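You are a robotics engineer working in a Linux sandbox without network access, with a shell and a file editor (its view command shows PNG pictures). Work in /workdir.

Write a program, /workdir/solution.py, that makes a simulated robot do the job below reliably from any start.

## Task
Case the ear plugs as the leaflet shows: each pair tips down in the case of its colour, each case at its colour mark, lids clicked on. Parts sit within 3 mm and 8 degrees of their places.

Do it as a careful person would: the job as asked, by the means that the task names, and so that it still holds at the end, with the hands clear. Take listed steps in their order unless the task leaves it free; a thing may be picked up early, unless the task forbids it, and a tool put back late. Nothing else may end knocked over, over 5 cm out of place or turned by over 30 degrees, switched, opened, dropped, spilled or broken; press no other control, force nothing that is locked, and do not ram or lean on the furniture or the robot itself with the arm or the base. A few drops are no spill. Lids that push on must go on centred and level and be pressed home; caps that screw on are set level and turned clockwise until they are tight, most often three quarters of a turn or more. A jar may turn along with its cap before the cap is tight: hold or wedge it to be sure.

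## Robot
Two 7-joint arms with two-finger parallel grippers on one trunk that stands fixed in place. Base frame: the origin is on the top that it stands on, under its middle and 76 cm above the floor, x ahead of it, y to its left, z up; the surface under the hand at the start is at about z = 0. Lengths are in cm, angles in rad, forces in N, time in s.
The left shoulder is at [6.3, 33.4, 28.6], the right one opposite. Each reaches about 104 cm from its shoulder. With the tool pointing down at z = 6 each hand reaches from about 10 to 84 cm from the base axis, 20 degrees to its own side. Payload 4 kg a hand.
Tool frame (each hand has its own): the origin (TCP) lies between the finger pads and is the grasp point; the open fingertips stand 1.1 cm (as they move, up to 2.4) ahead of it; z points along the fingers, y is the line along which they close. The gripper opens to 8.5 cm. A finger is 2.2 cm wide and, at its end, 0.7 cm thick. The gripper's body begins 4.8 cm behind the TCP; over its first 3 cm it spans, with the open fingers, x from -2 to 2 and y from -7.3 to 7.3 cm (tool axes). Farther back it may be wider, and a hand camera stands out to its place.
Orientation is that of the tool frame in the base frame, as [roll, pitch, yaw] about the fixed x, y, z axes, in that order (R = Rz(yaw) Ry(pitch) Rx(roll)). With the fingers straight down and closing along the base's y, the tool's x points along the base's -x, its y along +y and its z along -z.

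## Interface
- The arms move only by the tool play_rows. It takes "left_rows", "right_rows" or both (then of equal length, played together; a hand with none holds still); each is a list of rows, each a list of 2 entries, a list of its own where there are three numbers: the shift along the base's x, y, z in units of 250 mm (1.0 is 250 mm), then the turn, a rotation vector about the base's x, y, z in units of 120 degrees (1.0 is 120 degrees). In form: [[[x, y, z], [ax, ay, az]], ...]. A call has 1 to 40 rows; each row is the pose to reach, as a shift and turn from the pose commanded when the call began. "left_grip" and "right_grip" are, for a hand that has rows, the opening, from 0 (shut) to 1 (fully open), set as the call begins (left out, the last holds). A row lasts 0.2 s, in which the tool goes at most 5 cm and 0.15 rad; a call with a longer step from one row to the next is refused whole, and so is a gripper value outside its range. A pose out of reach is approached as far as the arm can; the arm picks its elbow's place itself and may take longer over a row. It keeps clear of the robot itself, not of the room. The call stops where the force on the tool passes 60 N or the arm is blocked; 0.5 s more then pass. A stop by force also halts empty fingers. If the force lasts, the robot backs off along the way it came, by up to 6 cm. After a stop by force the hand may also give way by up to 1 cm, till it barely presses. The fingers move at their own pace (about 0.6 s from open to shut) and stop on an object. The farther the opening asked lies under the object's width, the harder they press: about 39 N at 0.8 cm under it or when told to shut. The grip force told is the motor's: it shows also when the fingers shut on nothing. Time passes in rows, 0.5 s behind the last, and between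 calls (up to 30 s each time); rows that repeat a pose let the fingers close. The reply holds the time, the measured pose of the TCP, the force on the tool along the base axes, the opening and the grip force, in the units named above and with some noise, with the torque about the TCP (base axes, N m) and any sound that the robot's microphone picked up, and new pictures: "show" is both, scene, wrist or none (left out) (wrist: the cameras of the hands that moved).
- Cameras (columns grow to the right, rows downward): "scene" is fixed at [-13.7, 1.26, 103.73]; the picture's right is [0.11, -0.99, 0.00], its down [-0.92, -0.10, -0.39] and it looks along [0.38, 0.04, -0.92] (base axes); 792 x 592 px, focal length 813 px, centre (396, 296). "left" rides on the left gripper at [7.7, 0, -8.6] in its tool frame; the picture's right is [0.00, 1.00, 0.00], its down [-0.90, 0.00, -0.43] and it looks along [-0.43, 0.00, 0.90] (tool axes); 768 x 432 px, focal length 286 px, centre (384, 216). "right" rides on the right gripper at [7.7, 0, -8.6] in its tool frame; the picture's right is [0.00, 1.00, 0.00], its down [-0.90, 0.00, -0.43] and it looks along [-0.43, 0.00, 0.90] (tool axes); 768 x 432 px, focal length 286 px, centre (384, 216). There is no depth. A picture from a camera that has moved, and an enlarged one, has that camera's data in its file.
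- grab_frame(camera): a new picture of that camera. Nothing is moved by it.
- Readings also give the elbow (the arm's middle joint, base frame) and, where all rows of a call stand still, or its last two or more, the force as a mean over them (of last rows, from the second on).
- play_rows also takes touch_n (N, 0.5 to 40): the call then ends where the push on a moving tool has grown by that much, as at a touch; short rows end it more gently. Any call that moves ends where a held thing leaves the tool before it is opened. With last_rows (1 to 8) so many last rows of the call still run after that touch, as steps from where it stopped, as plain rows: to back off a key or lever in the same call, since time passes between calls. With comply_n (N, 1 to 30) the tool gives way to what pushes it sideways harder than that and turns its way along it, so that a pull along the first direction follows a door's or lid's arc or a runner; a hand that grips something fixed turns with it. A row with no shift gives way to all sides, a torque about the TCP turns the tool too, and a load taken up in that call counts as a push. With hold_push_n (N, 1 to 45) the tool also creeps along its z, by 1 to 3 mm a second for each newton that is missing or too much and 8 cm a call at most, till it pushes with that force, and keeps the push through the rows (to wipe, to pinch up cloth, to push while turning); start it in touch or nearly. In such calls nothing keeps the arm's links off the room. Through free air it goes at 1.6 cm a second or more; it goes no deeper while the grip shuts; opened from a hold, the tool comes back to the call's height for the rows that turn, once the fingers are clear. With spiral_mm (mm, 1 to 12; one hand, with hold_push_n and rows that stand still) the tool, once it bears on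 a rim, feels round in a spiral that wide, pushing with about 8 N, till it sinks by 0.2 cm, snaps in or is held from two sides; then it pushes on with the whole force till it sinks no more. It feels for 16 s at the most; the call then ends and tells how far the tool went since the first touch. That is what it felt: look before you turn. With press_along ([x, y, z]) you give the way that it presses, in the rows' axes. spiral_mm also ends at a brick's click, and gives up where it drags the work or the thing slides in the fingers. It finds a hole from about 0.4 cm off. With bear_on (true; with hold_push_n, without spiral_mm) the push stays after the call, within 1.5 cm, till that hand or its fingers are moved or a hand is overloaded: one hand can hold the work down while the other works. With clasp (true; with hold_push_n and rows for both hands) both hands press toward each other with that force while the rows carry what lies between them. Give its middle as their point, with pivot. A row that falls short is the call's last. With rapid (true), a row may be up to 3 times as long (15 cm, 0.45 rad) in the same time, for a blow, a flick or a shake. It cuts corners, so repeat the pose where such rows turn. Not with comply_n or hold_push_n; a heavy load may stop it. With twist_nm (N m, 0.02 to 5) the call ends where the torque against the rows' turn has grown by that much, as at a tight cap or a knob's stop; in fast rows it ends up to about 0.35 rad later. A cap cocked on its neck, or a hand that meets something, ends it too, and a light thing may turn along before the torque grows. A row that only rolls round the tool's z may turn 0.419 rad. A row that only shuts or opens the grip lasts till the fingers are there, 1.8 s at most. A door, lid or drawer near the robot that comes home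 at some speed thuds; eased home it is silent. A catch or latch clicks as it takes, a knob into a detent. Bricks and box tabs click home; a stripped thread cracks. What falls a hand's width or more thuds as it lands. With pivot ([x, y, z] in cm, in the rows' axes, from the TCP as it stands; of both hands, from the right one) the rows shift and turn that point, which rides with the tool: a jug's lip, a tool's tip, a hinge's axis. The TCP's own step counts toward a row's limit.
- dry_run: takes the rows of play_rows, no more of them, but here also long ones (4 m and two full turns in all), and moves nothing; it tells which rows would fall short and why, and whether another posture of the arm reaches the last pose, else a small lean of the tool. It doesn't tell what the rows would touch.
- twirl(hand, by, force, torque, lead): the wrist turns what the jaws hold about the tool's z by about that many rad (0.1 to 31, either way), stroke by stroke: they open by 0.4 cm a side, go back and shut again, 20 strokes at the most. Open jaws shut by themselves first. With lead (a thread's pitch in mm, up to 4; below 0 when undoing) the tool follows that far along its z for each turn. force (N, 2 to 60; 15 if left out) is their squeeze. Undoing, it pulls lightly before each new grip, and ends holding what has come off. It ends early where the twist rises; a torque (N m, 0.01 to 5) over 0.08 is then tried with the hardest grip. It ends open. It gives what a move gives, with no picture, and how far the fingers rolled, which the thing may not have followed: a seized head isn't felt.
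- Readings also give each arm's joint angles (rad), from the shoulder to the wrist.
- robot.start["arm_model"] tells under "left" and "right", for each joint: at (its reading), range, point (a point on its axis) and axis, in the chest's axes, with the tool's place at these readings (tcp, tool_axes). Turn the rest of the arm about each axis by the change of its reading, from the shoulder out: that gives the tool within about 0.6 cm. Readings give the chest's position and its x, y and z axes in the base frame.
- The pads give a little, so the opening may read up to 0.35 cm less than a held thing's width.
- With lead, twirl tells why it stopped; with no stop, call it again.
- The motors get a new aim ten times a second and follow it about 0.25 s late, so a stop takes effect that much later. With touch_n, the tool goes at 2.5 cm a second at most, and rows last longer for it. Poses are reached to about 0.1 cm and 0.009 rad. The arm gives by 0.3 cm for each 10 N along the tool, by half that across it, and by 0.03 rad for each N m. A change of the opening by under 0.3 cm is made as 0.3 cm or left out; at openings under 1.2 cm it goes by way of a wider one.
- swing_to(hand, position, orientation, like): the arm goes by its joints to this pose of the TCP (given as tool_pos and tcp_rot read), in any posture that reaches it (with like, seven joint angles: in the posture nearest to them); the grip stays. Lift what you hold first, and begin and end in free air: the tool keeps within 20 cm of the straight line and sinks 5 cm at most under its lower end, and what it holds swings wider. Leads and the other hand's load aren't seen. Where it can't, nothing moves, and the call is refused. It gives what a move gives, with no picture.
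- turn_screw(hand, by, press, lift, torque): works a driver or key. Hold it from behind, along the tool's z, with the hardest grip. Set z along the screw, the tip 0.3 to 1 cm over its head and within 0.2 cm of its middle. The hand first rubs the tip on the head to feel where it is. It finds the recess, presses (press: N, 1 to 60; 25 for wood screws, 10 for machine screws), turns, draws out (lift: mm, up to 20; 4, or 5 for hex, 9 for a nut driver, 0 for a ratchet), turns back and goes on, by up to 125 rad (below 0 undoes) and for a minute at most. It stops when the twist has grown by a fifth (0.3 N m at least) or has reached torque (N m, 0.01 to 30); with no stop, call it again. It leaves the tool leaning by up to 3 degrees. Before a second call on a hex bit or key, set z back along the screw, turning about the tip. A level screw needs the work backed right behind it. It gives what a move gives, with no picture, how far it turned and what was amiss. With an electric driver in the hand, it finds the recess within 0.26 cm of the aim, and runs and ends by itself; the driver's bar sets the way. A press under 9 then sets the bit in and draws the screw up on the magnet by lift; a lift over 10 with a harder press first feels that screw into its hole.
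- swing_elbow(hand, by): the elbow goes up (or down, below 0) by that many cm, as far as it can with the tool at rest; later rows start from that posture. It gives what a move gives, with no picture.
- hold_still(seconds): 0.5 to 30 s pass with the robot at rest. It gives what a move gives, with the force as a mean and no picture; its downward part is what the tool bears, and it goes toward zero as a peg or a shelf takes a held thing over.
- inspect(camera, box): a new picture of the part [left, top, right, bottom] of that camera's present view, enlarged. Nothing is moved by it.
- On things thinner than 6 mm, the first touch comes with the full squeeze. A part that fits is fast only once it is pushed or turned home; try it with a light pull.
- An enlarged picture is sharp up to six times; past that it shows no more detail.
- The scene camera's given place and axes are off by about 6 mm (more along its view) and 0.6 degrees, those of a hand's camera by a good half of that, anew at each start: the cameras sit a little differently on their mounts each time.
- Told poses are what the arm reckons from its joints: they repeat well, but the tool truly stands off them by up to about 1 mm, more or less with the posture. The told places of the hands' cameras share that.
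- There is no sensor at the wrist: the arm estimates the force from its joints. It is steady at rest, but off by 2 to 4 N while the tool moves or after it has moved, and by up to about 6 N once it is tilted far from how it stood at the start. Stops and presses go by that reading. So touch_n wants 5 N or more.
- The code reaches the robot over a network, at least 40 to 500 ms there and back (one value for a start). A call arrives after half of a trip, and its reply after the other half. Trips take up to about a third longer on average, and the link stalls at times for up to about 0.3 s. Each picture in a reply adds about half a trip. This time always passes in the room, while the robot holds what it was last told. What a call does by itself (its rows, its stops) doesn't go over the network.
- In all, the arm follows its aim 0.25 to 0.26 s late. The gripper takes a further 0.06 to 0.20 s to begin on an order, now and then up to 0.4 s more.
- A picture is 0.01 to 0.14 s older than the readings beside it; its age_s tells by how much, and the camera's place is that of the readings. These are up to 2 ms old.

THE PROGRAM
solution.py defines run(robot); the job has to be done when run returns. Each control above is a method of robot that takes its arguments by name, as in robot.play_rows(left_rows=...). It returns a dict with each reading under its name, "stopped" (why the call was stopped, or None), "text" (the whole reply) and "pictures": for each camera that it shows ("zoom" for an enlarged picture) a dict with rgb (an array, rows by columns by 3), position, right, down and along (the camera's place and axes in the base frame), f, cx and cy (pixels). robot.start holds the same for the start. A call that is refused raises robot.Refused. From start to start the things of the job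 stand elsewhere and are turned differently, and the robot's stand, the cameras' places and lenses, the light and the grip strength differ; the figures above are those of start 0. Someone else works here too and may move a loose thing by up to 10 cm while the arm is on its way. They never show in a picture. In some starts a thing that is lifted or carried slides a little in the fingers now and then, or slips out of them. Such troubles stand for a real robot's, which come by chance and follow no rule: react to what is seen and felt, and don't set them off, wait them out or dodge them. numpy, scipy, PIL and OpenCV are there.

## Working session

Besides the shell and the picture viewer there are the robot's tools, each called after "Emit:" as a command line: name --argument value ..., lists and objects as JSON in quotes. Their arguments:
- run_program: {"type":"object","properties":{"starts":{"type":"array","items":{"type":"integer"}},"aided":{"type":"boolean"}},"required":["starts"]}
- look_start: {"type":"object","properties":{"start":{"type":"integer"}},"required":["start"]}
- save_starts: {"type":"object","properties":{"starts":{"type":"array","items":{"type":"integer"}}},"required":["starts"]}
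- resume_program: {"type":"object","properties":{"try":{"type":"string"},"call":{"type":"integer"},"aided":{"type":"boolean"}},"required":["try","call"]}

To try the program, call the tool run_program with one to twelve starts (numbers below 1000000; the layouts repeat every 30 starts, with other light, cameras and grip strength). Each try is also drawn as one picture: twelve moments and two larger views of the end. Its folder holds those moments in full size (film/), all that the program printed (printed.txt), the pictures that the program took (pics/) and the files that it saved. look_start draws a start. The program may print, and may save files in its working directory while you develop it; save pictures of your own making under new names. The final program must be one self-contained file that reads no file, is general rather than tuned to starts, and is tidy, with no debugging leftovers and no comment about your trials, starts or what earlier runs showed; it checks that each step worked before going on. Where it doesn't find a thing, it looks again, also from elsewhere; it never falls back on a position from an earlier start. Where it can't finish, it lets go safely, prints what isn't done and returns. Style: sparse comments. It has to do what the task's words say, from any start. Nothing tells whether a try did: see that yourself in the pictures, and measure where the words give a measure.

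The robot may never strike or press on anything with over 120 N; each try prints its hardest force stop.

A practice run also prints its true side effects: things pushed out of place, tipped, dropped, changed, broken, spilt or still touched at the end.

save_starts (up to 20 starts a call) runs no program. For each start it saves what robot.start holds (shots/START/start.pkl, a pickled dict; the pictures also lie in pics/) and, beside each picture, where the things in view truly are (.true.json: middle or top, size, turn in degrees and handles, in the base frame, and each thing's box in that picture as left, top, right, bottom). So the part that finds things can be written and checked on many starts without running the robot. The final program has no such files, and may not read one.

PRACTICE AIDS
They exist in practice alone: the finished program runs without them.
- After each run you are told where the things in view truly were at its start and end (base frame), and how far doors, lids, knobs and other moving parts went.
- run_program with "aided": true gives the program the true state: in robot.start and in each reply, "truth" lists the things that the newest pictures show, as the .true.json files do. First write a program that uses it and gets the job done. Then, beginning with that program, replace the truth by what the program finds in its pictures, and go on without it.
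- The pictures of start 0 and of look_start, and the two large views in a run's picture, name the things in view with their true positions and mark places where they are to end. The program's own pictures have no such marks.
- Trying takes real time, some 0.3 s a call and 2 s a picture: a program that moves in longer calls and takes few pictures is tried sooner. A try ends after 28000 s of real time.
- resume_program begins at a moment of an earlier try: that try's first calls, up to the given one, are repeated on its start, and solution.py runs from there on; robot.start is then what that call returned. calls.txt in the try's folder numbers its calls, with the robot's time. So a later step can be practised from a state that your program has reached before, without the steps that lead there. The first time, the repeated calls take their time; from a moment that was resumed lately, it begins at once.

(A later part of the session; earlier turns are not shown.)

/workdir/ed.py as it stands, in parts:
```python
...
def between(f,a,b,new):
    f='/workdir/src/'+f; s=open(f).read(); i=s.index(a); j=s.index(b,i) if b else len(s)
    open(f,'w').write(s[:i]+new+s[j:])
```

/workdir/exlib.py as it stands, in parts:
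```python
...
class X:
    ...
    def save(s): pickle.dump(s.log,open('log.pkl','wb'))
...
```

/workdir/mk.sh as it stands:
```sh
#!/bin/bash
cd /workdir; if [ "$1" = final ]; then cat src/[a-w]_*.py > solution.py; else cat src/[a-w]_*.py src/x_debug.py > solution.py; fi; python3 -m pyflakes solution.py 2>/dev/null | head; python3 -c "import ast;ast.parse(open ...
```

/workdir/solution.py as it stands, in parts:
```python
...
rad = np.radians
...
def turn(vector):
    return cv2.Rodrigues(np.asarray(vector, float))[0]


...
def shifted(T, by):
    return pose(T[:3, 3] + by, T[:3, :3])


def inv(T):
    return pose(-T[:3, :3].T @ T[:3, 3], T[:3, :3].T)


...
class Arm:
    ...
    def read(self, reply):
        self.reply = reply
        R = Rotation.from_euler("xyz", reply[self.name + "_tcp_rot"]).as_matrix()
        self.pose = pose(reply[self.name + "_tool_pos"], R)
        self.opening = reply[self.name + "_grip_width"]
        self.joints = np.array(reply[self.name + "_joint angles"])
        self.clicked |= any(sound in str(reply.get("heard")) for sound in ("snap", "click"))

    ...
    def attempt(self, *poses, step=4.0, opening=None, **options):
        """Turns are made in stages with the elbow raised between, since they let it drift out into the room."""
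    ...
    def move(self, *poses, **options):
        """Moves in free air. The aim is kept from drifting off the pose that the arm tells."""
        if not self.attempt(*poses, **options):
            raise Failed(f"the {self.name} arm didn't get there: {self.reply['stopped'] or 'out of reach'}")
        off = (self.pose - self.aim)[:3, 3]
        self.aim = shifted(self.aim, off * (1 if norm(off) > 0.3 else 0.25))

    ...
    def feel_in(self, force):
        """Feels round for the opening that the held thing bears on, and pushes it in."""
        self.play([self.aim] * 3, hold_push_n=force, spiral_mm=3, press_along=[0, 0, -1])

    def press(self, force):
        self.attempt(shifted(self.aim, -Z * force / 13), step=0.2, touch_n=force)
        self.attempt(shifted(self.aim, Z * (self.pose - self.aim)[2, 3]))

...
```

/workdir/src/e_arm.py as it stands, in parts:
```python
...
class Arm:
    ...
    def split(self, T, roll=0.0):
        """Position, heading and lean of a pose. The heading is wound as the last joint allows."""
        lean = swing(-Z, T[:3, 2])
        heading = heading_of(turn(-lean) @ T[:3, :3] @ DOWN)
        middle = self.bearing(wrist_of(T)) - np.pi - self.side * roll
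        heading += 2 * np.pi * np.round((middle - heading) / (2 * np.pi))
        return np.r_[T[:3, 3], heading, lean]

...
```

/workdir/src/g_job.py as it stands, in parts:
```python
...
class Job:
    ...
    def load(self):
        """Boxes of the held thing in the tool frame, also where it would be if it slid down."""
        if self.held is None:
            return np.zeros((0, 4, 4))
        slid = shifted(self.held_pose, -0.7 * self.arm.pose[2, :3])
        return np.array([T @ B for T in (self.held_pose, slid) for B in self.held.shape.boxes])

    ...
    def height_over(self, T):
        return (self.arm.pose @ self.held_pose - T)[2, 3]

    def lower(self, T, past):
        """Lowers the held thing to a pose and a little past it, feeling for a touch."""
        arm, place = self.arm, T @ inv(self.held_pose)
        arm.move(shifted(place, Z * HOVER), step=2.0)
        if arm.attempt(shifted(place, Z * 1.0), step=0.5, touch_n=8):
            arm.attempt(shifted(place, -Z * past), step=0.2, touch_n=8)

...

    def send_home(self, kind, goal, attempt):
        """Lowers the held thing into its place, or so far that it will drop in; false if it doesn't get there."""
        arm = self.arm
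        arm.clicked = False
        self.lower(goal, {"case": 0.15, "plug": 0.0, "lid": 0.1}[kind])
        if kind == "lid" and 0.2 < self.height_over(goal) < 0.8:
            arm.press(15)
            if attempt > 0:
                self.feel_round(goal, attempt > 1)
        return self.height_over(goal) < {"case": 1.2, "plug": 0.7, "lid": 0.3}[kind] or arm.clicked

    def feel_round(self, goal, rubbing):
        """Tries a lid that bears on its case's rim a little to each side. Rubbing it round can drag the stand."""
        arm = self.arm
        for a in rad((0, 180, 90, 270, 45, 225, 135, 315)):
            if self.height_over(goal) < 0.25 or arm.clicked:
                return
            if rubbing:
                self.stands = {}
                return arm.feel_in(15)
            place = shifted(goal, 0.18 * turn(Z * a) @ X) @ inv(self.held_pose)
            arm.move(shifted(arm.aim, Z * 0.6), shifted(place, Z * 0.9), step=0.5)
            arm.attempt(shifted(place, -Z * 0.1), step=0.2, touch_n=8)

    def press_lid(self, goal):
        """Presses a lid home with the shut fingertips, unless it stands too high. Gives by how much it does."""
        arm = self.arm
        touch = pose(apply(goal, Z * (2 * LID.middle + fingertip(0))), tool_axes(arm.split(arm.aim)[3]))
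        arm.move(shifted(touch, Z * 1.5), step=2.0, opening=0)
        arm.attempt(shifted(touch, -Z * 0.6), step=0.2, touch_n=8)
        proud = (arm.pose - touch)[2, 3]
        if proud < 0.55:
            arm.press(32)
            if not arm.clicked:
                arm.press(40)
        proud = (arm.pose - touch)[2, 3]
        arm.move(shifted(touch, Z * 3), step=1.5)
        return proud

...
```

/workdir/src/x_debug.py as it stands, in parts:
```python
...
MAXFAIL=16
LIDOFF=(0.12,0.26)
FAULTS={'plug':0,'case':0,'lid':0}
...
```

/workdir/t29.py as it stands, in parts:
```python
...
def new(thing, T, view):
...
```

```bash
cd /workdir && python3 - <<'E'
from ed import *
between('g_job.py','    def send_home(self','    def press_lid',
'''    def send_home(self, kind, goal, attempt):
        """Lowers the held thing into its place, or so far that it will drop in; false if it doesn't get there."""
        arm = self.arm

        def on_rim():
            return kind == "lid" and not arm.clicked and 0.25 < self.height_over(goal) < 0.8

        arm.clicked = False
        self.lower(goal, {"case": 0.15, "plug": 0.0, "lid": 0.1}[kind])
        if on_rim():
            arm.press(15)
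        for a in rad((0, 180, 90, 270, 45, 225, 135, 315)):
            if attempt == 1 and on_rim():
                beside = shifted(goal, 0.18 * turn(Z * a) @ X) @ inv(self.held_pose)
                arm.move(shifted(arm.aim, Z * 0.6), shifted(beside, Z * 0.9), step=0.5)
                arm.attempt(shifted(beside, -Z * 0.1), step=0.2, touch_n=8)
        if attempt == 2 and on_rim():
            arm.feel_in(15)
            self.stands = {}  # rubbing can drag the stand
        return self.height_over(goal) < {"case": 1.2, "plug": 0.7, "lid": 0.3}[kind] or arm.clicked

''')
s=open('src/x_debug.py').read().replace("LIDOFF=(0.12,0.26)","LIDOFF=None")
open('src/x_debug.py','w').write(s)
E
./mk.sh final; cp solution.py final_v55.py; awk 'length>120' solution.py | wc -l; rm -rf runs/*/pics; df -h . | tail -1
```

```text
1655 solution.py
0
/dev/vda        252G   11G   71G  13% /
```

Emit:
run_program --starts '[300,311,322,333,344,355,366,377,388,399]'

```text
start 300: the program ran to its end; ended at 795 s after 618 calls; force stops 0; side effects: none; picture: runs/055_start300/film.png
truly, at the start (base frame, cm): sample case middle [19.0, 29.6, 1.8], turned -142.0 degrees; sample ear plug middle [26.3, -27.4, 2.6], turned -90.0 degrees; sample ear plug middle [32.7, -19.0, 2.6], turned -90.0 degrees; sample case middle [30.8, 19.5, 2.1], turned 38.0 degrees; sample ear plug middle [22.7, -20.3, 2.4], turned -78.0 degrees; sample ear plug middle [36.2, -31.6, 2.4], turned 18.0 degrees; sample case middle [34.5, 26.9, 2.1], turned -121.0 degrees; sample ear plug middle [19.3, -29.1, 1.5], turned 32.0 degrees; sample ear plug middle [29.3, -25.9, 2.4], turned -53.0 degrees; sample case middle [21.5, 18.4, 2.1], turned 134.0 degrees; sample ear plug middle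 [21.5, -25.0, 2.4], turned -26.0 degrees; sample ear plug middle [32.7, -27.4, 2.6], turned -90.0 degrees; sample case lid middle [40.3, 13.2, 2.1], turned -86.0 degrees; sample case lid middle [39.3, 6.5, 2.1], turned 19.0 degrees; sample case lid middle [40.3, -4.4, 2.1], turned -87.0 degrees; sample case lid middle [44.4, -15.8, 2.1], turned -146.0 degrees
truly, at the end (base frame, cm): sample case middle [30.5, 9.3, 3.5], turned -90.0 degrees; sample ear plug middle [30.5, 10.5, 4.4], turned -47.0 degrees; sample ear plug middle [30.5, 8.1, 4.4], turned -96.0 degrees; sample case middle [30.5, 3.1, 3.5], turned 90.0 degrees; sample ear plug middle [30.4, 4.3, 4.4], turned -79.0 degrees; sample ear plug middle [30.5, 1.9, 4.4], turned 126.0 degrees; sample case middle [30.5, -3.1, 3.5], turned -90.0 degrees; sample ear plug middle [30.5, -1.9, 4.4], turned 36.0 degrees; sample ear plug middle [30.4, -4.2, 4.4], turned 33.0 degrees; sample case middle [30.5, -9.3, 3.5], turned 90.0 degrees; sample ear plug middle [30.5, -8.1, 4.4], turned -20.0 degrees; sample ear plug middle [30.5, -10.4, 4.4], turned -89.0 degrees; sample case lid middle [30.5, 3.1, 5.3], turned -90.0 degrees; sample case lid middle [30.5, -9.3, 5.3], turned 90.0 degrees; sample case lid middle [30.5, 9.3, 5.3], turned -90.0 degrees; sample case lid middle [30.5, -3.1, 5.3], turned -90.0 degrees
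teal plug: the left arm didn't get there: stopped in row 4 (left hand): the held thing left the tool; the commanded pose is now the measured one
All done.

start 311: the program ran to its end; ended at 754 s after 607 calls; force stops 0; side effects: none; picture: runs/055_start311/film.png
truly, at the start (base frame, cm): sample case middle [29.0, 36.4, 2.1], turned 141.0 degrees; sample ear plug middle [21.3, -22.3, 2.4], turned -70.0 degrees; sample ear plug middle [32.7, -14.0, 2.6], turned -90.0 degrees; sample case middle [34.7, 24.5, 2.1], turned -98.0 degrees; sample ear plug middle [21.8, -15.4, 2.4], turned -15.0 degrees; sample ear plug middle [29.5, -29.3, 2.4], turned 73.0 degrees; sample case middle [35.1, 33.8, 2.1], turned -94.0 degrees; sample ear plug middle [26.6, -31.5, 1.5], turned 157.0 degrees; sample ear plug middle [36.0, -17.9, 2.4], turned -104.0 degrees; sample case middle [26.5, 26.8, 2.1], turned -63.0 degrees; sample ear plug middle [23.5, -18.9, 2.4], turned -93.0 degrees; sample ear plug middle [32.7, -22.4, 2.6], turned -90.0 degrees; sample case lid middle [40.3, 18.2, 2.1], turned -86.0 degrees; sample case lid middle [37.6, 11.3, 2.1], turned 175.0 degrees; sample case lid middle [38.7, -1.5, 2.1], turned 37.0 degrees; sample case lid middle [37.8, -10.9, 2.1], turned 74.0 degrees
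truly, at the end (base frame, cm): sample case middle [30.5, 14.3, 3.5], turned 90.0 degrees; sample ear plug middle [30.5, 15.4, 4.4], turned -72.0 degrees; sample ear plug middle [30.5, 13.1, 4.4], turned -91.0 degrees; sample case middle [30.5, 8.0, 3.5], turned -90.0 degrees; sample case middle [30.5, 1.8, 3.5], turned -90.0 degrees; sample ear plug middle [30.5, 3.0, 4.4], turned 160.0 degrees; sample ear plug middle [30.5, 0.7, 4.4], turned -13.0 degrees; sample case middle [30.6, -4.3, 3.5], turned -90.0 degrees; sample ear plug middle [30.5, -3.1, 4.4], turned -8.0 degrees; sample ear plug middle [30.5, -5.4, 4.4], turned -96.0 degrees; sample case lid middle [30.6, -4.3, 5.3], turned -90.0 degrees; sample case lid middle [30.4, 8.0, 5.4], turned 90.0 degrees; sample case lid middle [30.5, 14.3, 5.3], turned 90.0 degrees; sample case lid middle [30.5, 1.8, 5.3], turned 90.0 degrees; mobile phone middle [25.3, -60.5, 32.4], turned -112.0 degrees; camera head middle [30.3, -54.6, 38.6], turned to -0.0 degrees (shut -45.0, open 45.0)
truly, parts that move: camera head turns from -45 (shut) to 45 (open) degrees: -0 at the start, -0 to -0 on the way, -0 at the end
purple case: the purple case isn't where it was
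All done.

start 322: the program ran to its end; ended at 662 s after 564 calls; force stops 0; side effects: none; picture: runs/055_start322/film.png
truly, at the start (base frame, cm): sample case middle [26.3, 28.5, 2.1], turned -84.0 degrees; sample ear plug middle [38.5, -18.8, 2.4], turned -44.0 degrees; sample case middle [34.7, 19.5, 2.1], turned -98.0 degrees; sample ear plug middle [23.5, -17.0, 2.4], turned -63.0 degrees; sample ear plug middle [34.7, -35.6, 1.5], turned -65.0 degrees; sample case middle [32.6, 29.1, 2.1], turned 22.0 degrees; sample ear plug middle [30.8, -29.7, 2.4], turned -78.0 degrees; sample ear plug middle [36.9, -22.8, 2.4], turned 8.0 degrees; sample case middle [21.1, 23.7, 2.1], turned 88.0 degrees; sample ear plug middle [21.9, -24.0, 2.4], turned 6.0 degrees; sample ear plug middle [38.7, -26.2, 2.4], turned -24.0 degrees; sample case lid middle [40.3, 13.2, 2.1], turned -86.0 degrees; sample case lid middle [40.3, 4.4, 2.1], turned -96.0 degrees; sample case lid middle [41.1, -5.6, 2.1], turned -64.0 degrees; sample case lid middle [43.5, -13.6, 2.1], turned 90.0 degrees; sample stand middle [29.3, 0.0, 2.0], turned -90.0 degrees
truly, at the end (base frame, cm): sample case middle [30.5, 9.3, 3.5], turned -90.0 degrees; sample ear plug middle [30.5, 10.5, 4.4], turned -44.0 degrees; sample case middle [30.5, 3.1, 3.5], turned -90.0 degrees; sample case middle [30.5, -3.1, 3.5], turned 90.0 degrees; sample ear plug middle [30.5, -4.2, 4.4], turned -78.0 degrees; sample ear plug middle [30.5, -1.9, 4.4], turned 11.0 degrees; sample case middle [30.5, -9.3, 3.5], turned 90.0 degrees; sample ear plug middle [30.5, -10.5, 4.4], turned 6.0 degrees; sample ear plug middle [30.5, -8.1, 4.4], turned -23.0 degrees; sample case lid middle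 [30.5, -9.3, 5.3], turned -90.0 degrees; sample case lid middle [30.5, -3.1, 5.3], turned -90.0 degrees; sample case lid middle [30.5, 3.1, 5.4], turned -90.0 degrees; sample case lid middle [30.5, 9.4, 5.4], turned 90.0 degrees; mobile phone middle [25.3, -65.4, 32.4], turned -112.0 degrees; camera head middle [30.3, -59.5, 38.6], turned to -0.0 degrees (shut -45.0, open 45.0); camera swivel arm middle [30.6, -58.5, 38.3], turned to -0.0 degrees (shut -90.0, open 90.0)
truly, parts that move: right mouse button slides from 0 (shut) to 1 (open) mm: -0 at the start, -0 to -0 on the way, -0 at the end; camera head turns from -45 (shut) to 45 (open) degrees: -0 at the start, -0 to -0 on the way, -0 at the end; camera swivel arm turns from -90 (shut) to 90 (open) degrees: -0 at the start, -0 to -0 on the way, -0 at the end
All done.

start 333: the program ran to its end; ended at 717 s after 623 calls; force stops 0; side effects: none; picture: runs/055_start333/film.png
truly, at the start (base frame, cm): sample case middle [29.3, 23.0, 2.1], turned 116.0 degrees; sample ear plug middle [21.3, -31.5, 2.4], turned -5.0 degrees; sample ear plug middle [32.7, -24.0, 2.6], turned -90.0 degrees; sample case middle [34.7, 14.5, 2.1], turned -98.0 degrees; sample ear plug middle [22.5, -25.3, 2.4], turned 54.0 degrees; sample ear plug middle [37.8, -41.1, 1.5], turned -176.0 degrees; sample case middle [35.1, 23.8, 2.1], turned -94.0 degrees; sample ear plug middle [30.4, -38.4, 2.4], turned 115.0 degrees; sample ear plug middle [32.7, -28.2, 2.6], turned -90.0 degrees; sample case middle [18.9, 13.3, 1.7], turned -103.0 degrees; sample ear plug middle [26.3, -28.2, 2.6], turned -90.0 degrees; sample ear plug middle [36.6, -30.7, 2.4], turned 17.0 degrees; sample case lid middle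 [41.0, 10.5, 2.1], turned 100.0 degrees; sample case lid middle [41.0, 1.3, 2.1], turned 87.0 degrees; sample case lid middle [40.3, -9.4, 2.1], turned -87.0 degrees; sample case lid middle [43.2, -17.1, 2.1], turned 152.0 degrees
truly, at the end (base frame, cm): sample case middle [30.5, 4.3, 3.5], turned 90.0 degrees; sample case middle [30.5, -1.9, 3.5], turned -90.0 degrees; sample case middle [30.5, -8.1, 3.5], turned -90.0 degrees; sample ear plug middle [30.5, -9.3, 4.4], turned -137.0 degrees; sample ear plug middle [30.5, -7.0, 4.4], turned -90.0 degrees; sample case middle [30.5, -14.3, 3.5], turned -90.0 degrees; sample ear plug middle [30.5, -15.5, 4.4], turned -75.0 degrees; sample ear plug middle [30.5, -13.2, 4.4], turned 18.0 degrees; sample case lid middle [30.5, -14.3, 5.3], turned 90.0 degrees; sample case lid middle [30.5, -1.9, 5.4], turned 90.0 degrees; sample case lid middle [30.5, 4.3, 5.3], turned -90.0 degrees; sample case lid middle [30.5, -8.1, 5.4], turned 90.0 degrees; camera head middle [30.3, -64.6, 38.6], turned to -0.0 degrees (shut -45.0, open 45.0); mobile phone middle [25.3, -70.5, 32.4], turned -112.0 degrees; camera swivel arm middle [30.6, -63.5, 38.3], turned to -0.0 degrees (shut -90.0, open 90.0); pocket camera middle [30.0, -65.1, 33.4], turned -112.0 degrees
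truly, parts that move: right mouse button slides from 0 (shut) to 1 (open) mm: -0 at the start, -0 to -0 on the way, -0 at the end; camera head turns from -45 (shut) to 45 (open) degrees: -0 at the start, -0 to -0 on the way, -0 at the end; camera swivel arm turns from -90 (shut) to 90 (open) degrees: -0 at the start, -0 to -0 on the way, -0 at the end
white case: the right arm didn't get there: stopped in row 8 (right hand): the held thing left the tool; the commanded pose is now the measured one
All done.

start 344: the program ran to its end; ended at 925 s after 809 calls; force stops 0; side effects: none; picture: runs/055_start344/film.png
truly, at the start (base frame, cm): sample case middle [21.9, 30.3, 2.1], turned -150.0 degrees; sample ear plug middle [22.1, -28.7, 2.4], turned -57.0 degrees; sample ear plug middle [35.2, -16.5, 2.4], turned -14.0 degrees; sample case middle [34.9, 21.7, 2.1], turned -12.0 degrees; sample ear plug middle [21.8, -16.8, 2.4], turned -78.0 degrees; sample ear plug middle [30.1, -36.6, 0.6], turned 4.0 degrees; sample case middle [32.8, 31.6, 2.1], turned 165.0 degrees; sample ear plug middle [19.9, -33.9, 1.5], turned -31.0 degrees; sample ear plug middle [32.7, -23.2, 2.6], turned -90.0 degrees; sample case middle [19.8, 21.2, 1.9], turned -170.0 degrees; sample ear plug middle [22.6, -19.8, 1.5], turned -94.0 degrees; sample ear plug middle [29.0, -27.4, 2.4], turned -47.0 degrees; sample case lid middle [40.3, 13.2, 2.1], turned -86.0 degrees; sample case lid middle [40.3, 4.4, 2.1], turned -96.0 degrees; sample case lid middle [40.3, -4.4, 2.1], turned -87.0 degrees; sample case lid middle [41.7, -14.4, 2.1], turned 136.0 degrees
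truly, at the end (base frame, cm): sample case middle [30.7, 9.9, 3.5], turned -90.0 degrees; sample ear plug middle [30.7, 11.1, 4.4], turned -49.0 degrees; sample ear plug middle [30.7, 8.8, 4.4], turned -114.0 degrees; sample case middle [30.6, 3.8, 3.5], turned -90.0 degrees; sample ear plug middle [30.7, 5.0, 4.4], turned -77.0 degrees; sample ear plug middle [30.6, 2.6, 4.4], turned -64.0 degrees; sample case middle [30.7, -2.4, 3.5], turned 90.0 degrees; sample ear plug middle [30.8, -3.5, 4.4], turned -48.0 degrees; sample ear plug middle [30.7, -1.2, 4.4], turned -103.0 degrees; sample case middle [30.8, -8.7, 3.5], turned -90.0 degrees; sample ear plug middle [30.8, -7.5, 4.4], turned -16.0 degrees; sample ear plug middle [30.8, -9.8, 4.4], turned -135.0 degrees; sample case lid middle [30.7, -2.4, 5.3], turned -90.0 degrees; sample case lid middle [30.6, 3.8, 5.3], turned -90.0 degrees; sample case lid middle [30.7, 9.9, 5.4], turned -90.0 degrees; sample case lid middle [30.8, -8.7, 5.4], turned 90.0 degrees
teal plug: the left arm didn't get there: stopped in row 4 (left hand): the held thing left the tool; the commanded pose is now the measured one
purple plug: the purple plug doesn't go home
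All done.

start 355: the program ran to its end; ended at 647 s after 569 calls; force stops 0; side effects: none; picture: runs/055_start355/film.png
truly, at the start (base frame, cm): sample case middle [17.6, 29.0, 2.1], turned 4.0 degrees; sample ear plug middle [14.1, -33.4, 1.5], turned 86.0 degrees; sample ear plug middle [32.3, -25.9, 2.4], turned -87.0 degrees; sample case middle [28.7, 16.3, 2.1], turned 82.0 degrees; sample ear plug middle [18.1, -24.2, 2.4], turned 37.0 degrees; sample ear plug middle [24.3, -37.9, 2.4], turned 79.0 degrees; sample case middle [29.4, 26.5, 2.1], turned -133.0 degrees; sample ear plug middle [21.8, -41.3, 1.5], turned 149.0 degrees; sample ear plug middle [27.7, -28.2, 2.6], turned -90.0 degrees; sample case middle [17.9, 17.1, 2.1], turned -82.0 degrees; sample ear plug middle [17.8, -28.0, 2.4], turned -102.0 degrees; sample ear plug middle [24.1, -34.6, 2.4], turned 172.0 degrees; sample case lid middle [35.8, 12.7, 2.1], turned -91.0 degrees; sample case lid middle [36.7, 4.8, 2.1], turned 86.0 degrees; sample case lid middle [35.3, -9.4, 2.1], turned -87.0 degrees; sample case lid middle [36.7, -19.1, 2.1], turned 125.0 degrees
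truly, at the end (base frame, cm): sample case middle [25.5, 4.2, 3.5], turned 90.0 degrees; sample ear plug middle [25.5, 3.1, 4.4], turned -19.0 degrees; sample ear plug middle [25.5, 5.4, 4.4], turned -77.0 degrees; sample case middle [25.5, -2.0, 3.5], turned 90.0 degrees; sample ear plug middle [25.5, -0.8, 4.4], turned 117.0 degrees; sample ear plug middle [25.5, -3.1, 4.4], turned 84.0 degrees; sample case middle [25.6, -8.1, 3.5], turned -90.0 degrees; sample ear plug middle [25.6, -6.9, 4.4], turned 135.0 degrees; sample ear plug middle [25.6, -9.2, 4.4], turned -102.0 degrees; sample case middle [25.5, -14.4, 3.5], turned -90.0 degrees; sample ear plug middle [25.5, -13.2, 4.4], turned -176.0 degrees; sample ear plug middle [25.5, -15.5, 4.4], turned 74.0 degrees; sample case lid middle [25.6, -8.1, 5.3], turned -90.0 degrees; sample case lid middle [25.5, -2.0, 5.4], turned 89.0 degrees; sample case lid middle [25.5, 4.3, 5.4], turned -90.0 degrees; sample case lid middle [25.5, -14.4, 5.3], turned 90.0 degrees
All done.

start 366: the program ran to its end; ended at 787 s after 636 calls; force stops 0; side effects: none; picture: runs/055_start366/film.png
truly, at the start (base frame, cm): sample case middle [24.3, 28.5, 2.1], turned -114.0 degrees; sample ear plug middle [24.7, -24.8, 2.4], turned 128.0 degrees; sample ear plug middle [27.7, -19.0, 2.6], turned -90.0 degrees; sample case middle [33.1, 21.6, 2.1], turned 13.0 degrees; sample ear plug middle [16.0, -18.9, 2.4], turned -94.0 degrees; sample ear plug middle [31.3, -34.8, 2.4], turned -154.0 degrees; sample case middle [30.1, 28.8, 2.1], turned -94.0 degrees; sample ear plug middle [33.5, -23.1, 2.4], turned 60.0 degrees; sample case middle [14.5, 15.1, 1.8], turned 151.0 degrees; sample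 ear plug middle [17.0, -23.0, 2.4], turned -91.0 degrees; sample ear plug middle [30.7, -27.3, 2.4], turned -180.0 degrees; sample case lid middle [35.3, 13.2, 2.1], turned -86.0 degrees; sample case lid middle [35.3, 4.4, 2.1], turned -96.0 degrees; sample case lid middle [35.3, -4.4, 2.1], turned -87.0 degrees; sample case lid middle [35.3, -13.2, 2.1], turned -92.0 degrees; sampler leaflet middle [51.0, 13.5, 13.3], turned -90.0 degrees
truly, at the end (base frame, cm): sample case middle [25.5, 9.3, 3.5], turned -90.0 degrees; sample ear plug middle [25.5, 10.5, 4.4], turned 43.0 degrees; sample ear plug middle [25.5, 8.2, 4.4], turned -92.0 degrees; sample case middle [25.5, 3.1, 3.5], turned 90.0 degrees; sample ear plug middle [25.5, 4.2, 4.4], turned -88.0 degrees; sample ear plug middle [25.6, 1.9, 4.4], turned 169.0 degrees; sample case middle [25.5, -3.1, 3.5], turned -90.0 degrees; sample ear plug middle [25.5, -4.2, 4.4], turned 110.0 degrees; sample ear plug middle [25.5, -1.9, 4.4], turned 61.0 degrees; sample case middle [25.5, -9.3, 3.5], turned 90.0 degrees; sample ear plug middle [25.5, -8.2, 4.4], turned -95.0 degrees; sample ear plug middle [25.5, -10.5, 4.4], turned 102.0 degrees; sample case lid middle [25.5, -3.1, 5.4], turned -90.0 degrees; sample case lid middle [25.5, -9.3, 5.3], turned -90.0 degrees; sample case lid middle [25.5, 9.3, 5.3], turned -90.0 degrees; sample case lid middle [25.5, 3.1, 5.3], turned -90.0 degrees
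truly, parts that move: right mouse button slides from 0 (shut) to 1 (open) mm: -0 at the start, -0 to -0 on the way, -0 at the end
white lid: the clear lid isn't where it was
All done.

start 377: the program ran to its end; ended at 1062 s after 706 calls; force stops 0; side effects: none; picture: runs/055_start377/film.png
truly, at the start (base frame, cm): sample case middle [16.2, 35.2, 2.1], turned -140.0 degrees; sample ear plug middle [25.7, -11.9, 2.4], turned -81.0 degrees; sample case middle [30.3, 25.8, 2.1], turned -1.0 degrees; sample ear plug middle [21.3, -14.0, 2.6], turned -90.0 degrees; sample ear plug middle [28.4, -31.3, 1.5], turned -118.0 degrees; sample case middle [25.2, 37.0, 2.1], turned -25.0 degrees; sample ear plug middle [27.7, -18.2, 2.6], turned -90.0 degrees; sample case middle [19.7, 26.4, 2.1], turned 21.0 degrees; sample ear plug middle [17.1, -15.9, 2.4], turned -36.0 degrees; sample ear plug middle [24.1, -22.2, 2.4], turned -116.0 degrees; sample case lid middle [33.5, 19.9, 2.1], turned -180.0 degrees; sample case lid middle [33.9, 6.4, 2.1], turned -48.0 degrees; sample case lid middle [32.9, -2.0, 2.1], turned -174.0 degrees; sample case lid middle [40.0, -10.3, 1.9], turned 53.0 degrees; sampler leaflet middle [51.0, 18.5, 13.3], turned -90.0 degrees; demonstration ear block middle [21.5, 53.4, 2.1], turned -90.0 degrees
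truly, at the end (base frame, cm): sample case middle [25.6, 14.4, 3.5], turned -90.0 degrees; sample ear plug middle [25.6, 13.2, 4.4], turned -17.0 degrees; sample ear plug middle [25.6, 15.5, 4.4], turned 39.0 degrees; sample case middle [25.5, 8.1, 3.5], turned -90.0 degrees; sample ear plug middle [25.5, 7.0, 4.4], turned -93.0 degrees; sample ear plug middle [25.5, 9.3, 4.4], turned -122.0 degrees; sample case middle [25.5, 1.9, 3.5], turned 90.0 degrees; sample ear plug middle [25.5, 0.7, 4.4], turned 94.0 degrees; sample ear plug middle [25.5, 3.1, 4.4], turned -97.0 degrees; sample case middle [25.5, -4.3, 3.5], turned 90.0 degrees; sample ear plug middle [25.4, -5.4, 4.4], turned -8.0 degrees; sample ear plug middle [25.4, -3.1, 4.4], turned -24.0 degrees; sample case lid middle [25.5, -4.3, 5.3], turned -90.0 degrees; sample case lid middle [25.5, 8.1, 5.3], turned -90.0 degrees; sample case lid middle [25.6, 14.4, 5.3], turned -90.0 degrees; sample case lid middle [25.5, 1.9, 5.3], turned 90.0 degrees
truly, parts that move: ear plug case lid turns from 0 (shut) to 170 (open) degrees: 26 at the start, 26 to 26 on the way, 26 at the end
white plug: the white plug doesn't sit right
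All done.

start 388: the program ran to its end; ended at 800 s after 669 calls; force stops 0; side effects: none; picture: runs/055_start388/film.png
truly, at the start (base frame, cm): sample case middle [22.6, 35.6, 1.9], turned -25.0 degrees; sample ear plug middle [18.2, -25.0, 2.4], turned -107.0 degrees; sample ear plug middle [31.8, -20.7, 2.4], turned -147.0 degrees; sample case middle [33.0, 22.2, 2.1], turned 175.0 degrees; sample ear plug middle [18.4, -17.8, 2.4], turned -54.0 degrees; sample ear plug middle [27.0, -36.5, 0.6], turned -173.0 degrees; sample case middle [30.9, 32.5, 2.1], turned 106.0 degrees; sample ear plug middle [17.0, -35.7, 1.5], turned -165.0 degrees; sample ear plug middle [27.7, -23.2, 2.6], turned -90.0 degrees; sample case middle [14.2, 21.8, 1.7], turned 88.0 degrees; sample ear plug middle [21.3, -23.2, 2.6], turned -90.0 degrees; sample ear plug middle [33.6, -26.9, 2.4], turned 158.0 degrees; sample case lid middle [35.3, 13.2, 2.1], turned -86.0 degrees; sample case lid middle [35.3, 4.4, 2.1], turned -96.0 degrees; sample case lid middle [35.3, -4.4, 2.1], turned -87.0 degrees; sample case lid middle [35.3, -13.2, 2.1], turned -92.0 degrees
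truly, at the end (base frame, cm): sample case middle [25.5, 9.3, 3.5], turned -90.0 degrees; sample ear plug middle [25.5, 8.1, 4.4], turned -19.0 degrees; sample ear plug middle [25.5, 10.5, 4.4], turned -147.0 degrees; sample case middle [25.5, 3.1, 3.5], turned 90.0 degrees; sample ear plug middle [25.5, 4.2, 4.4], turned 43.0 degrees; sample ear plug middle [25.5, 1.9, 4.4], turned 45.0 degrees; sample case middle [25.5, -3.2, 3.5], turned 90.0 degrees; sample ear plug middle [25.5, -2.0, 4.4], turned -113.0 degrees; sample ear plug middle [25.5, -4.3, 4.4], turned -79.0 degrees; sample case middle [25.5, -9.4, 3.5], turned 90.0 degrees; sample ear plug middle [25.5, -10.5, 4.4], turned -83.0 degrees; sample ear plug middle [25.5, -8.2, 4.4], turned 163.0 degrees; sample case lid middle [25.5, 9.3, 5.4], turned -90.0 degrees; sample case lid middle [25.5, -9.4, 5.3], turned -90.0 degrees; sample case lid middle [25.4, 3.1, 5.4], turned -90.0 degrees; sample case lid middle [25.5, -3.2, 5.3], turned -90.0 degrees
All done.

start 399: the program ran to its end; ended at 702 s after 607 calls; force stops 0; side effects: none; picture: runs/055_start399/film.png
truly, at the start (base frame, cm): sample case middle [19.3, 25.7, 2.1], turned -81.0 degrees; sample ear plug middle [24.4, -32.4, 2.4], turned -165.0 degrees; sample ear plug middle [29.6, -24.8, 2.4], turned 66.0 degrees; sample case middle [28.2, 12.4, 2.1], turned -76.0 degrees; sample ear plug middle [21.3, -24.0, 2.6], turned -90.0 degrees; sample ear plug middle [30.8, -39.9, 2.4], turned -49.0 degrees; sample case middle [33.8, 29.5, 2.1], turned 71.0 degrees; sample ear plug middle [17.3, -34.3, 2.4], turned -40.0 degrees; sample ear plug middle [27.7, -28.2, 2.6], turned -90.0 degrees; sample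 case middle [19.1, 14.9, 2.1], turned -147.0 degrees; sample ear plug middle [18.9, -29.5, 2.4], turned -115.0 degrees; sample ear plug middle [30.3, -31.6, 2.4], turned 58.0 degrees; sample case lid middle [35.3, 8.2, 2.1], turned -86.0 degrees; sample case lid middle [35.3, -0.6, 2.1], turned -96.0 degrees; sample case lid middle [35.3, -9.4, 2.1], turned -87.0 degrees; sample case lid middle [37.3, -17.7, 2.1], turned 91.0 degrees
truly, at the end (base frame, cm): sample case middle [25.5, 4.3, 3.5], turned -90.0 degrees; sample ear plug middle [25.5, 5.4, 4.4], turned -77.0 degrees; sample ear plug middle [25.5, 3.1, 4.4], turned 65.0 degrees; sample case middle [25.5, -2.0, 3.5], turned -90.0 degrees; sample ear plug middle [25.5, -3.1, 4.4], turned -100.0 degrees; sample ear plug middle [25.5, -0.8, 4.4], turned -91.0 degrees; sample case middle [25.5, -8.1, 3.5], turned 90.0 degrees; sample ear plug middle [25.5, -6.9, 4.4], turned -133.0 degrees; sample ear plug middle [25.5, -9.2, 4.4], turned -105.0 degrees; sample case middle [25.5, -14.4, 3.5], turned -90.0 degrees; sample ear plug middle [25.5, -15.5, 4.4], turned 156.0 degrees; sample ear plug middle [25.4, -13.2, 4.4], turned -23.0 degrees; sample case lid middle [25.5, -8.1, 5.4], turned -90.0 degrees; sample case lid middle [25.5, 4.3, 5.4], turned -90.0 degrees; sample case lid middle [25.5, -14.4, 5.4], turned -90.0 degrees; sample case lid middle [25.5, -2.0, 5.4], turned 90.0 degrees
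purple case: the purple case isn't where it was
All done.
```

```bash
cd /workdir && ls runs/055_start344/pics | grep png | tr '\n' ' ' | sed 's/\.png//g'; echo; python3 - <<'E'
import json,glob
d='runs/055_start344/pics/'
for f in sorted(glob.glob(d+'*.json')):
    n=f.split('/')[-1][:-5]
    if 380<int(n[:3])<680:
        j=json.load(open(f)); print(n,[round(v,1) for v in j['position']],end='; ')
E
```

```text
000_left 000_right 000_scene 008_right 014_right 017_right 022_right 027_right 030_right 034_right 038_right 042_right 045_right 049_right 052_right 055_right 059_right 062_right 066_right 075_zoom 078_zoom 088_zoom 089_right 097_zoom 104_zoom 107_zoom 119_zoom 120_right 127_zoom 136_zoom 138_zoom 149_zoom 150_right 157_zoom 165_zoom 167_zoom 179_zoom 180_right 187_zoom 200_left 204_left 208_left 212_left 216_left 220_left 223_left 227_left 232_left 235_left 238_left 241_left 244_left 247_left 250_left 258_zoom 260_zoom 270_zoom 271_left 277_zoom 286_zoom 288_zoom 299_zoom 300_left 306_zoom 313_zoom 316_zoom 325_zoom 326_left 333_zoom 340_zoom 342_zoom 356_left 359_left 362_left 365_left 369_left 372_left 375_left 378_left 388_zoom 390_zoom 402_zoom 417_zoom 419_zoom 434_right 437_right 441_right 446_right 449_right 453_right 456_right 465_zoom 467_zoom 481_zoom 482_right 488_zoom 499_zoom 501_zoom 510_zoom 511_right 517_zoom 531_zoom 533_zoom 543_zoom 544_left 552_zoom 553_left 560_zoom 561_left 568_zoom 580_left 583_left 587_left 592_left 595_left 599_left 603_left 611_zoom 613_zoom 622_zoom 623_left 629_zoom 638_zoom 640_zoom 650_zoom 652_zoom 664_zoom 665_left 672_zoom 683_zoom 685_zoom 695_zoom 697_zoom 708_zoom 709_left 715_zoom 720_left 723_left 727_left 732_left 735_left 739_left 742_left 749_zoom 751_zoom 760_zoom 761_left 778_zoom 781_zoom 790_zoom 791_left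 808_zoom 810_zoom 819_zoom 820_left 838_zoom 840_zoom 849_zoom 850_left 
388_zoom [31.9, -23.4, 16.4]; 390_zoom [32.0, -26.9, 12.8]; 402_zoom [37.9, 20.8, 14.4]; 417_zoom [28.3, 17.8, 22.1]; 419_zoom [29.5, 21.1, 18.6]; 434_right [35.3, -15.8, 31.7]; 437_right [29.2, -3.8, 18.1]; 441_right [37.9, -0.1, 21.2]; 446_right [29.3, 13.6, 18.2]; 449_right [31.3, 2.6, 18.1]; 453_right [26.3, -9.7, 27.1]; 456_right [35.2, 12.3, 27.1]; 465_zoom [19.2, 21.1, 14.4]; 467_zoom [15.8, 21.1, 10.9]; 481_zoom [25.5, 0.0, 22.4]; 482_right [25.5, 0.0, 22.4]; 488_zoom [33.1, -0.0, 22.6]; 499_zoom [32.7, -19.1, 21.2]; 501_zoom [32.7, -15.6, 17.6]; 510_zoom [22.8, 6.3, 19.9]; 511_right [22.8, 6.3, 19.9]; 517_zoom [30.7, 6.3, 20.5]; 531_zoom [20.0, -38.2, 19.9]; 533_zoom [20.0, -41.7, 16.4]; 543_zoom [22.8, -12.0, 19.6]; 544_left [22.8, -12.0, 19.6]; 552_zoom [22.9, -12.0, 19.8]; 553_left [22.9, -12.0, 19.8]; 560_zoom [22.8, -12.1, 19.8]; 561_left [22.8, -12.1, 19.8]; 568_zoom [29.6, 13.3, 17.6]; 580_left [35.3, 15.6, 31.6]; 583_left [29.2, 3.4, 18.1]; 587_left [38.0, -0.0, 21.1]; 592_left [29.4, -13.7, 18.2]; 595_left [31.3, -2.7, 18.2]; 599_left [26.4, 9.6, 27.1]; 603_left [35.4, -12.4, 27.1]; 611_zoom [32.4, 15.8, 19.5]; 613_zoom [34.2, 12.8, 16.0]; 622_zoom [23.1, -13.2, 18.2]; 623_left [23.1, -13.2, 18.2]; 629_zoom [30.8, -13.2, 18.9]; 638_zoom [33.1, -27.6, 20.8]; 640_zoom [36.7, -27.6, 17.3]; 650_zoom [13.2, -19.8, 14.4]; 652_zoom [9.7, -19.7, 10.9]; 664_zoom [36.2, -4.1, 22.3]; 665_left [36.2, -4.1, 22.3]; 672_zoom [30.8, -4.0, 22.7]; 
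```

View /workdir/runs/055_start344/film.png

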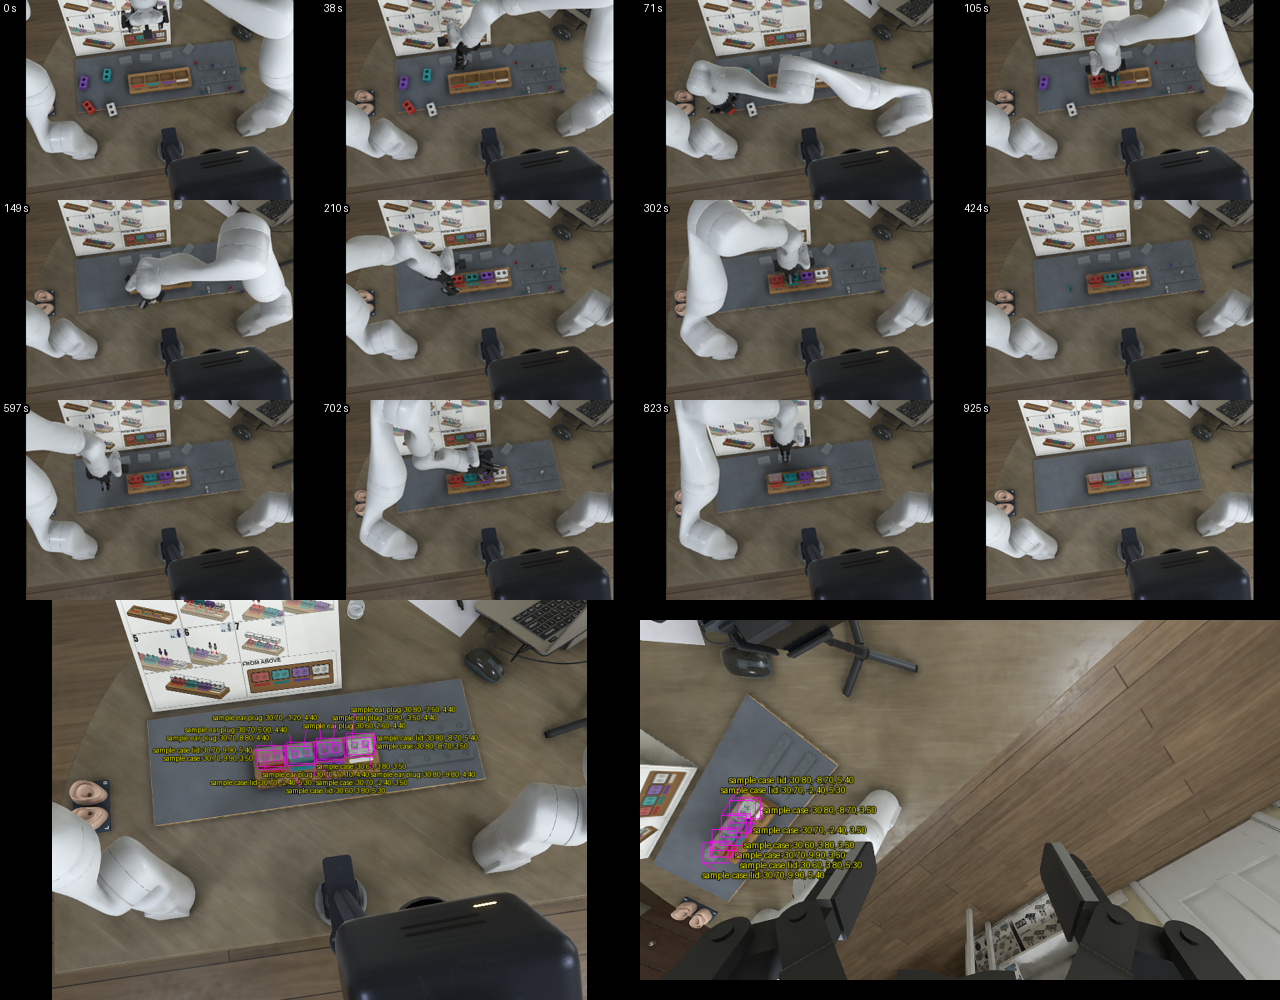

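```bash
cd /workdir && python3 - <<'E'
from PIL import Image, ImageDraw
d='runs/055_start344/pics/'
ns=['481_zoom','482_right','488_zoom','510_zoom','511_right','517_zoom','543_zoom','544_left','561_left','560_zoom','568_zoom','629_zoom']
im=Image.new('RGB',(3*576,4*324))
for k,n in enumerate(ns):
    p=Image.open(d+n+'.png').resize((576,324)); ImageDraw.Draw(p).text((3,3),n,fill='yellow'); im.paste(p,(576*(k%3),324*(k//3)))
im.save('v/a.png')
E
sed -n '455,550p' runs/055_start344/calls.txt | grep -v dry_run | sed 's/ s play_rows//' | tr '\n' ';'
```

```text
455 511.4;456 511.5 s inspect;458 512.8;459 515.1;460 516.3;461 517.7;464 520.6;465 520.6 s inspect;466 520.7 s grab_frame;467 522.4;468 524.1;469 525.9;470 527.2;471 528.6;472 528.7 s inspect;474 540.9;475 548.3;476 554.5;477 557.4;478 558.3;484 562.4;485 562.4 s inspect;486 563.6;487 563.7 s inspect;489 564.8;490 567.2;491 568.5;492 569.9;495 573.2;496 573.2 s inspect;497 573.3 s grab_frame;498 575.0;499 576.9;500 578.2;501 579.5;504 581.4;505 581.5 s inspect;506 581.6 s grab_frame;507 583.2;508 585.2;509 586.6;512 588.5;513 588.5 s inspect;514 588.6 s grab_frame;515 590.3;516 592.1;517 593.5;519 597.1;520 597.1 s inspect;521 598.1;522 599.9;523 601.9;524 603.0;525 604.4;527 605.6;529 614.0;530 616.7;531 618.7;532 618.7 s grab_frame;534 620.6;535 620.6 s grab_frame;537 623.5;538 624.8;539 624.9 s grab_frame;541 628.1;542 629.1;543 629.1 s grab_frame;545 630.6;546 630.7 s grab_frame;548 632.0;549 633.1;550 633.2 s grab_frame;
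```

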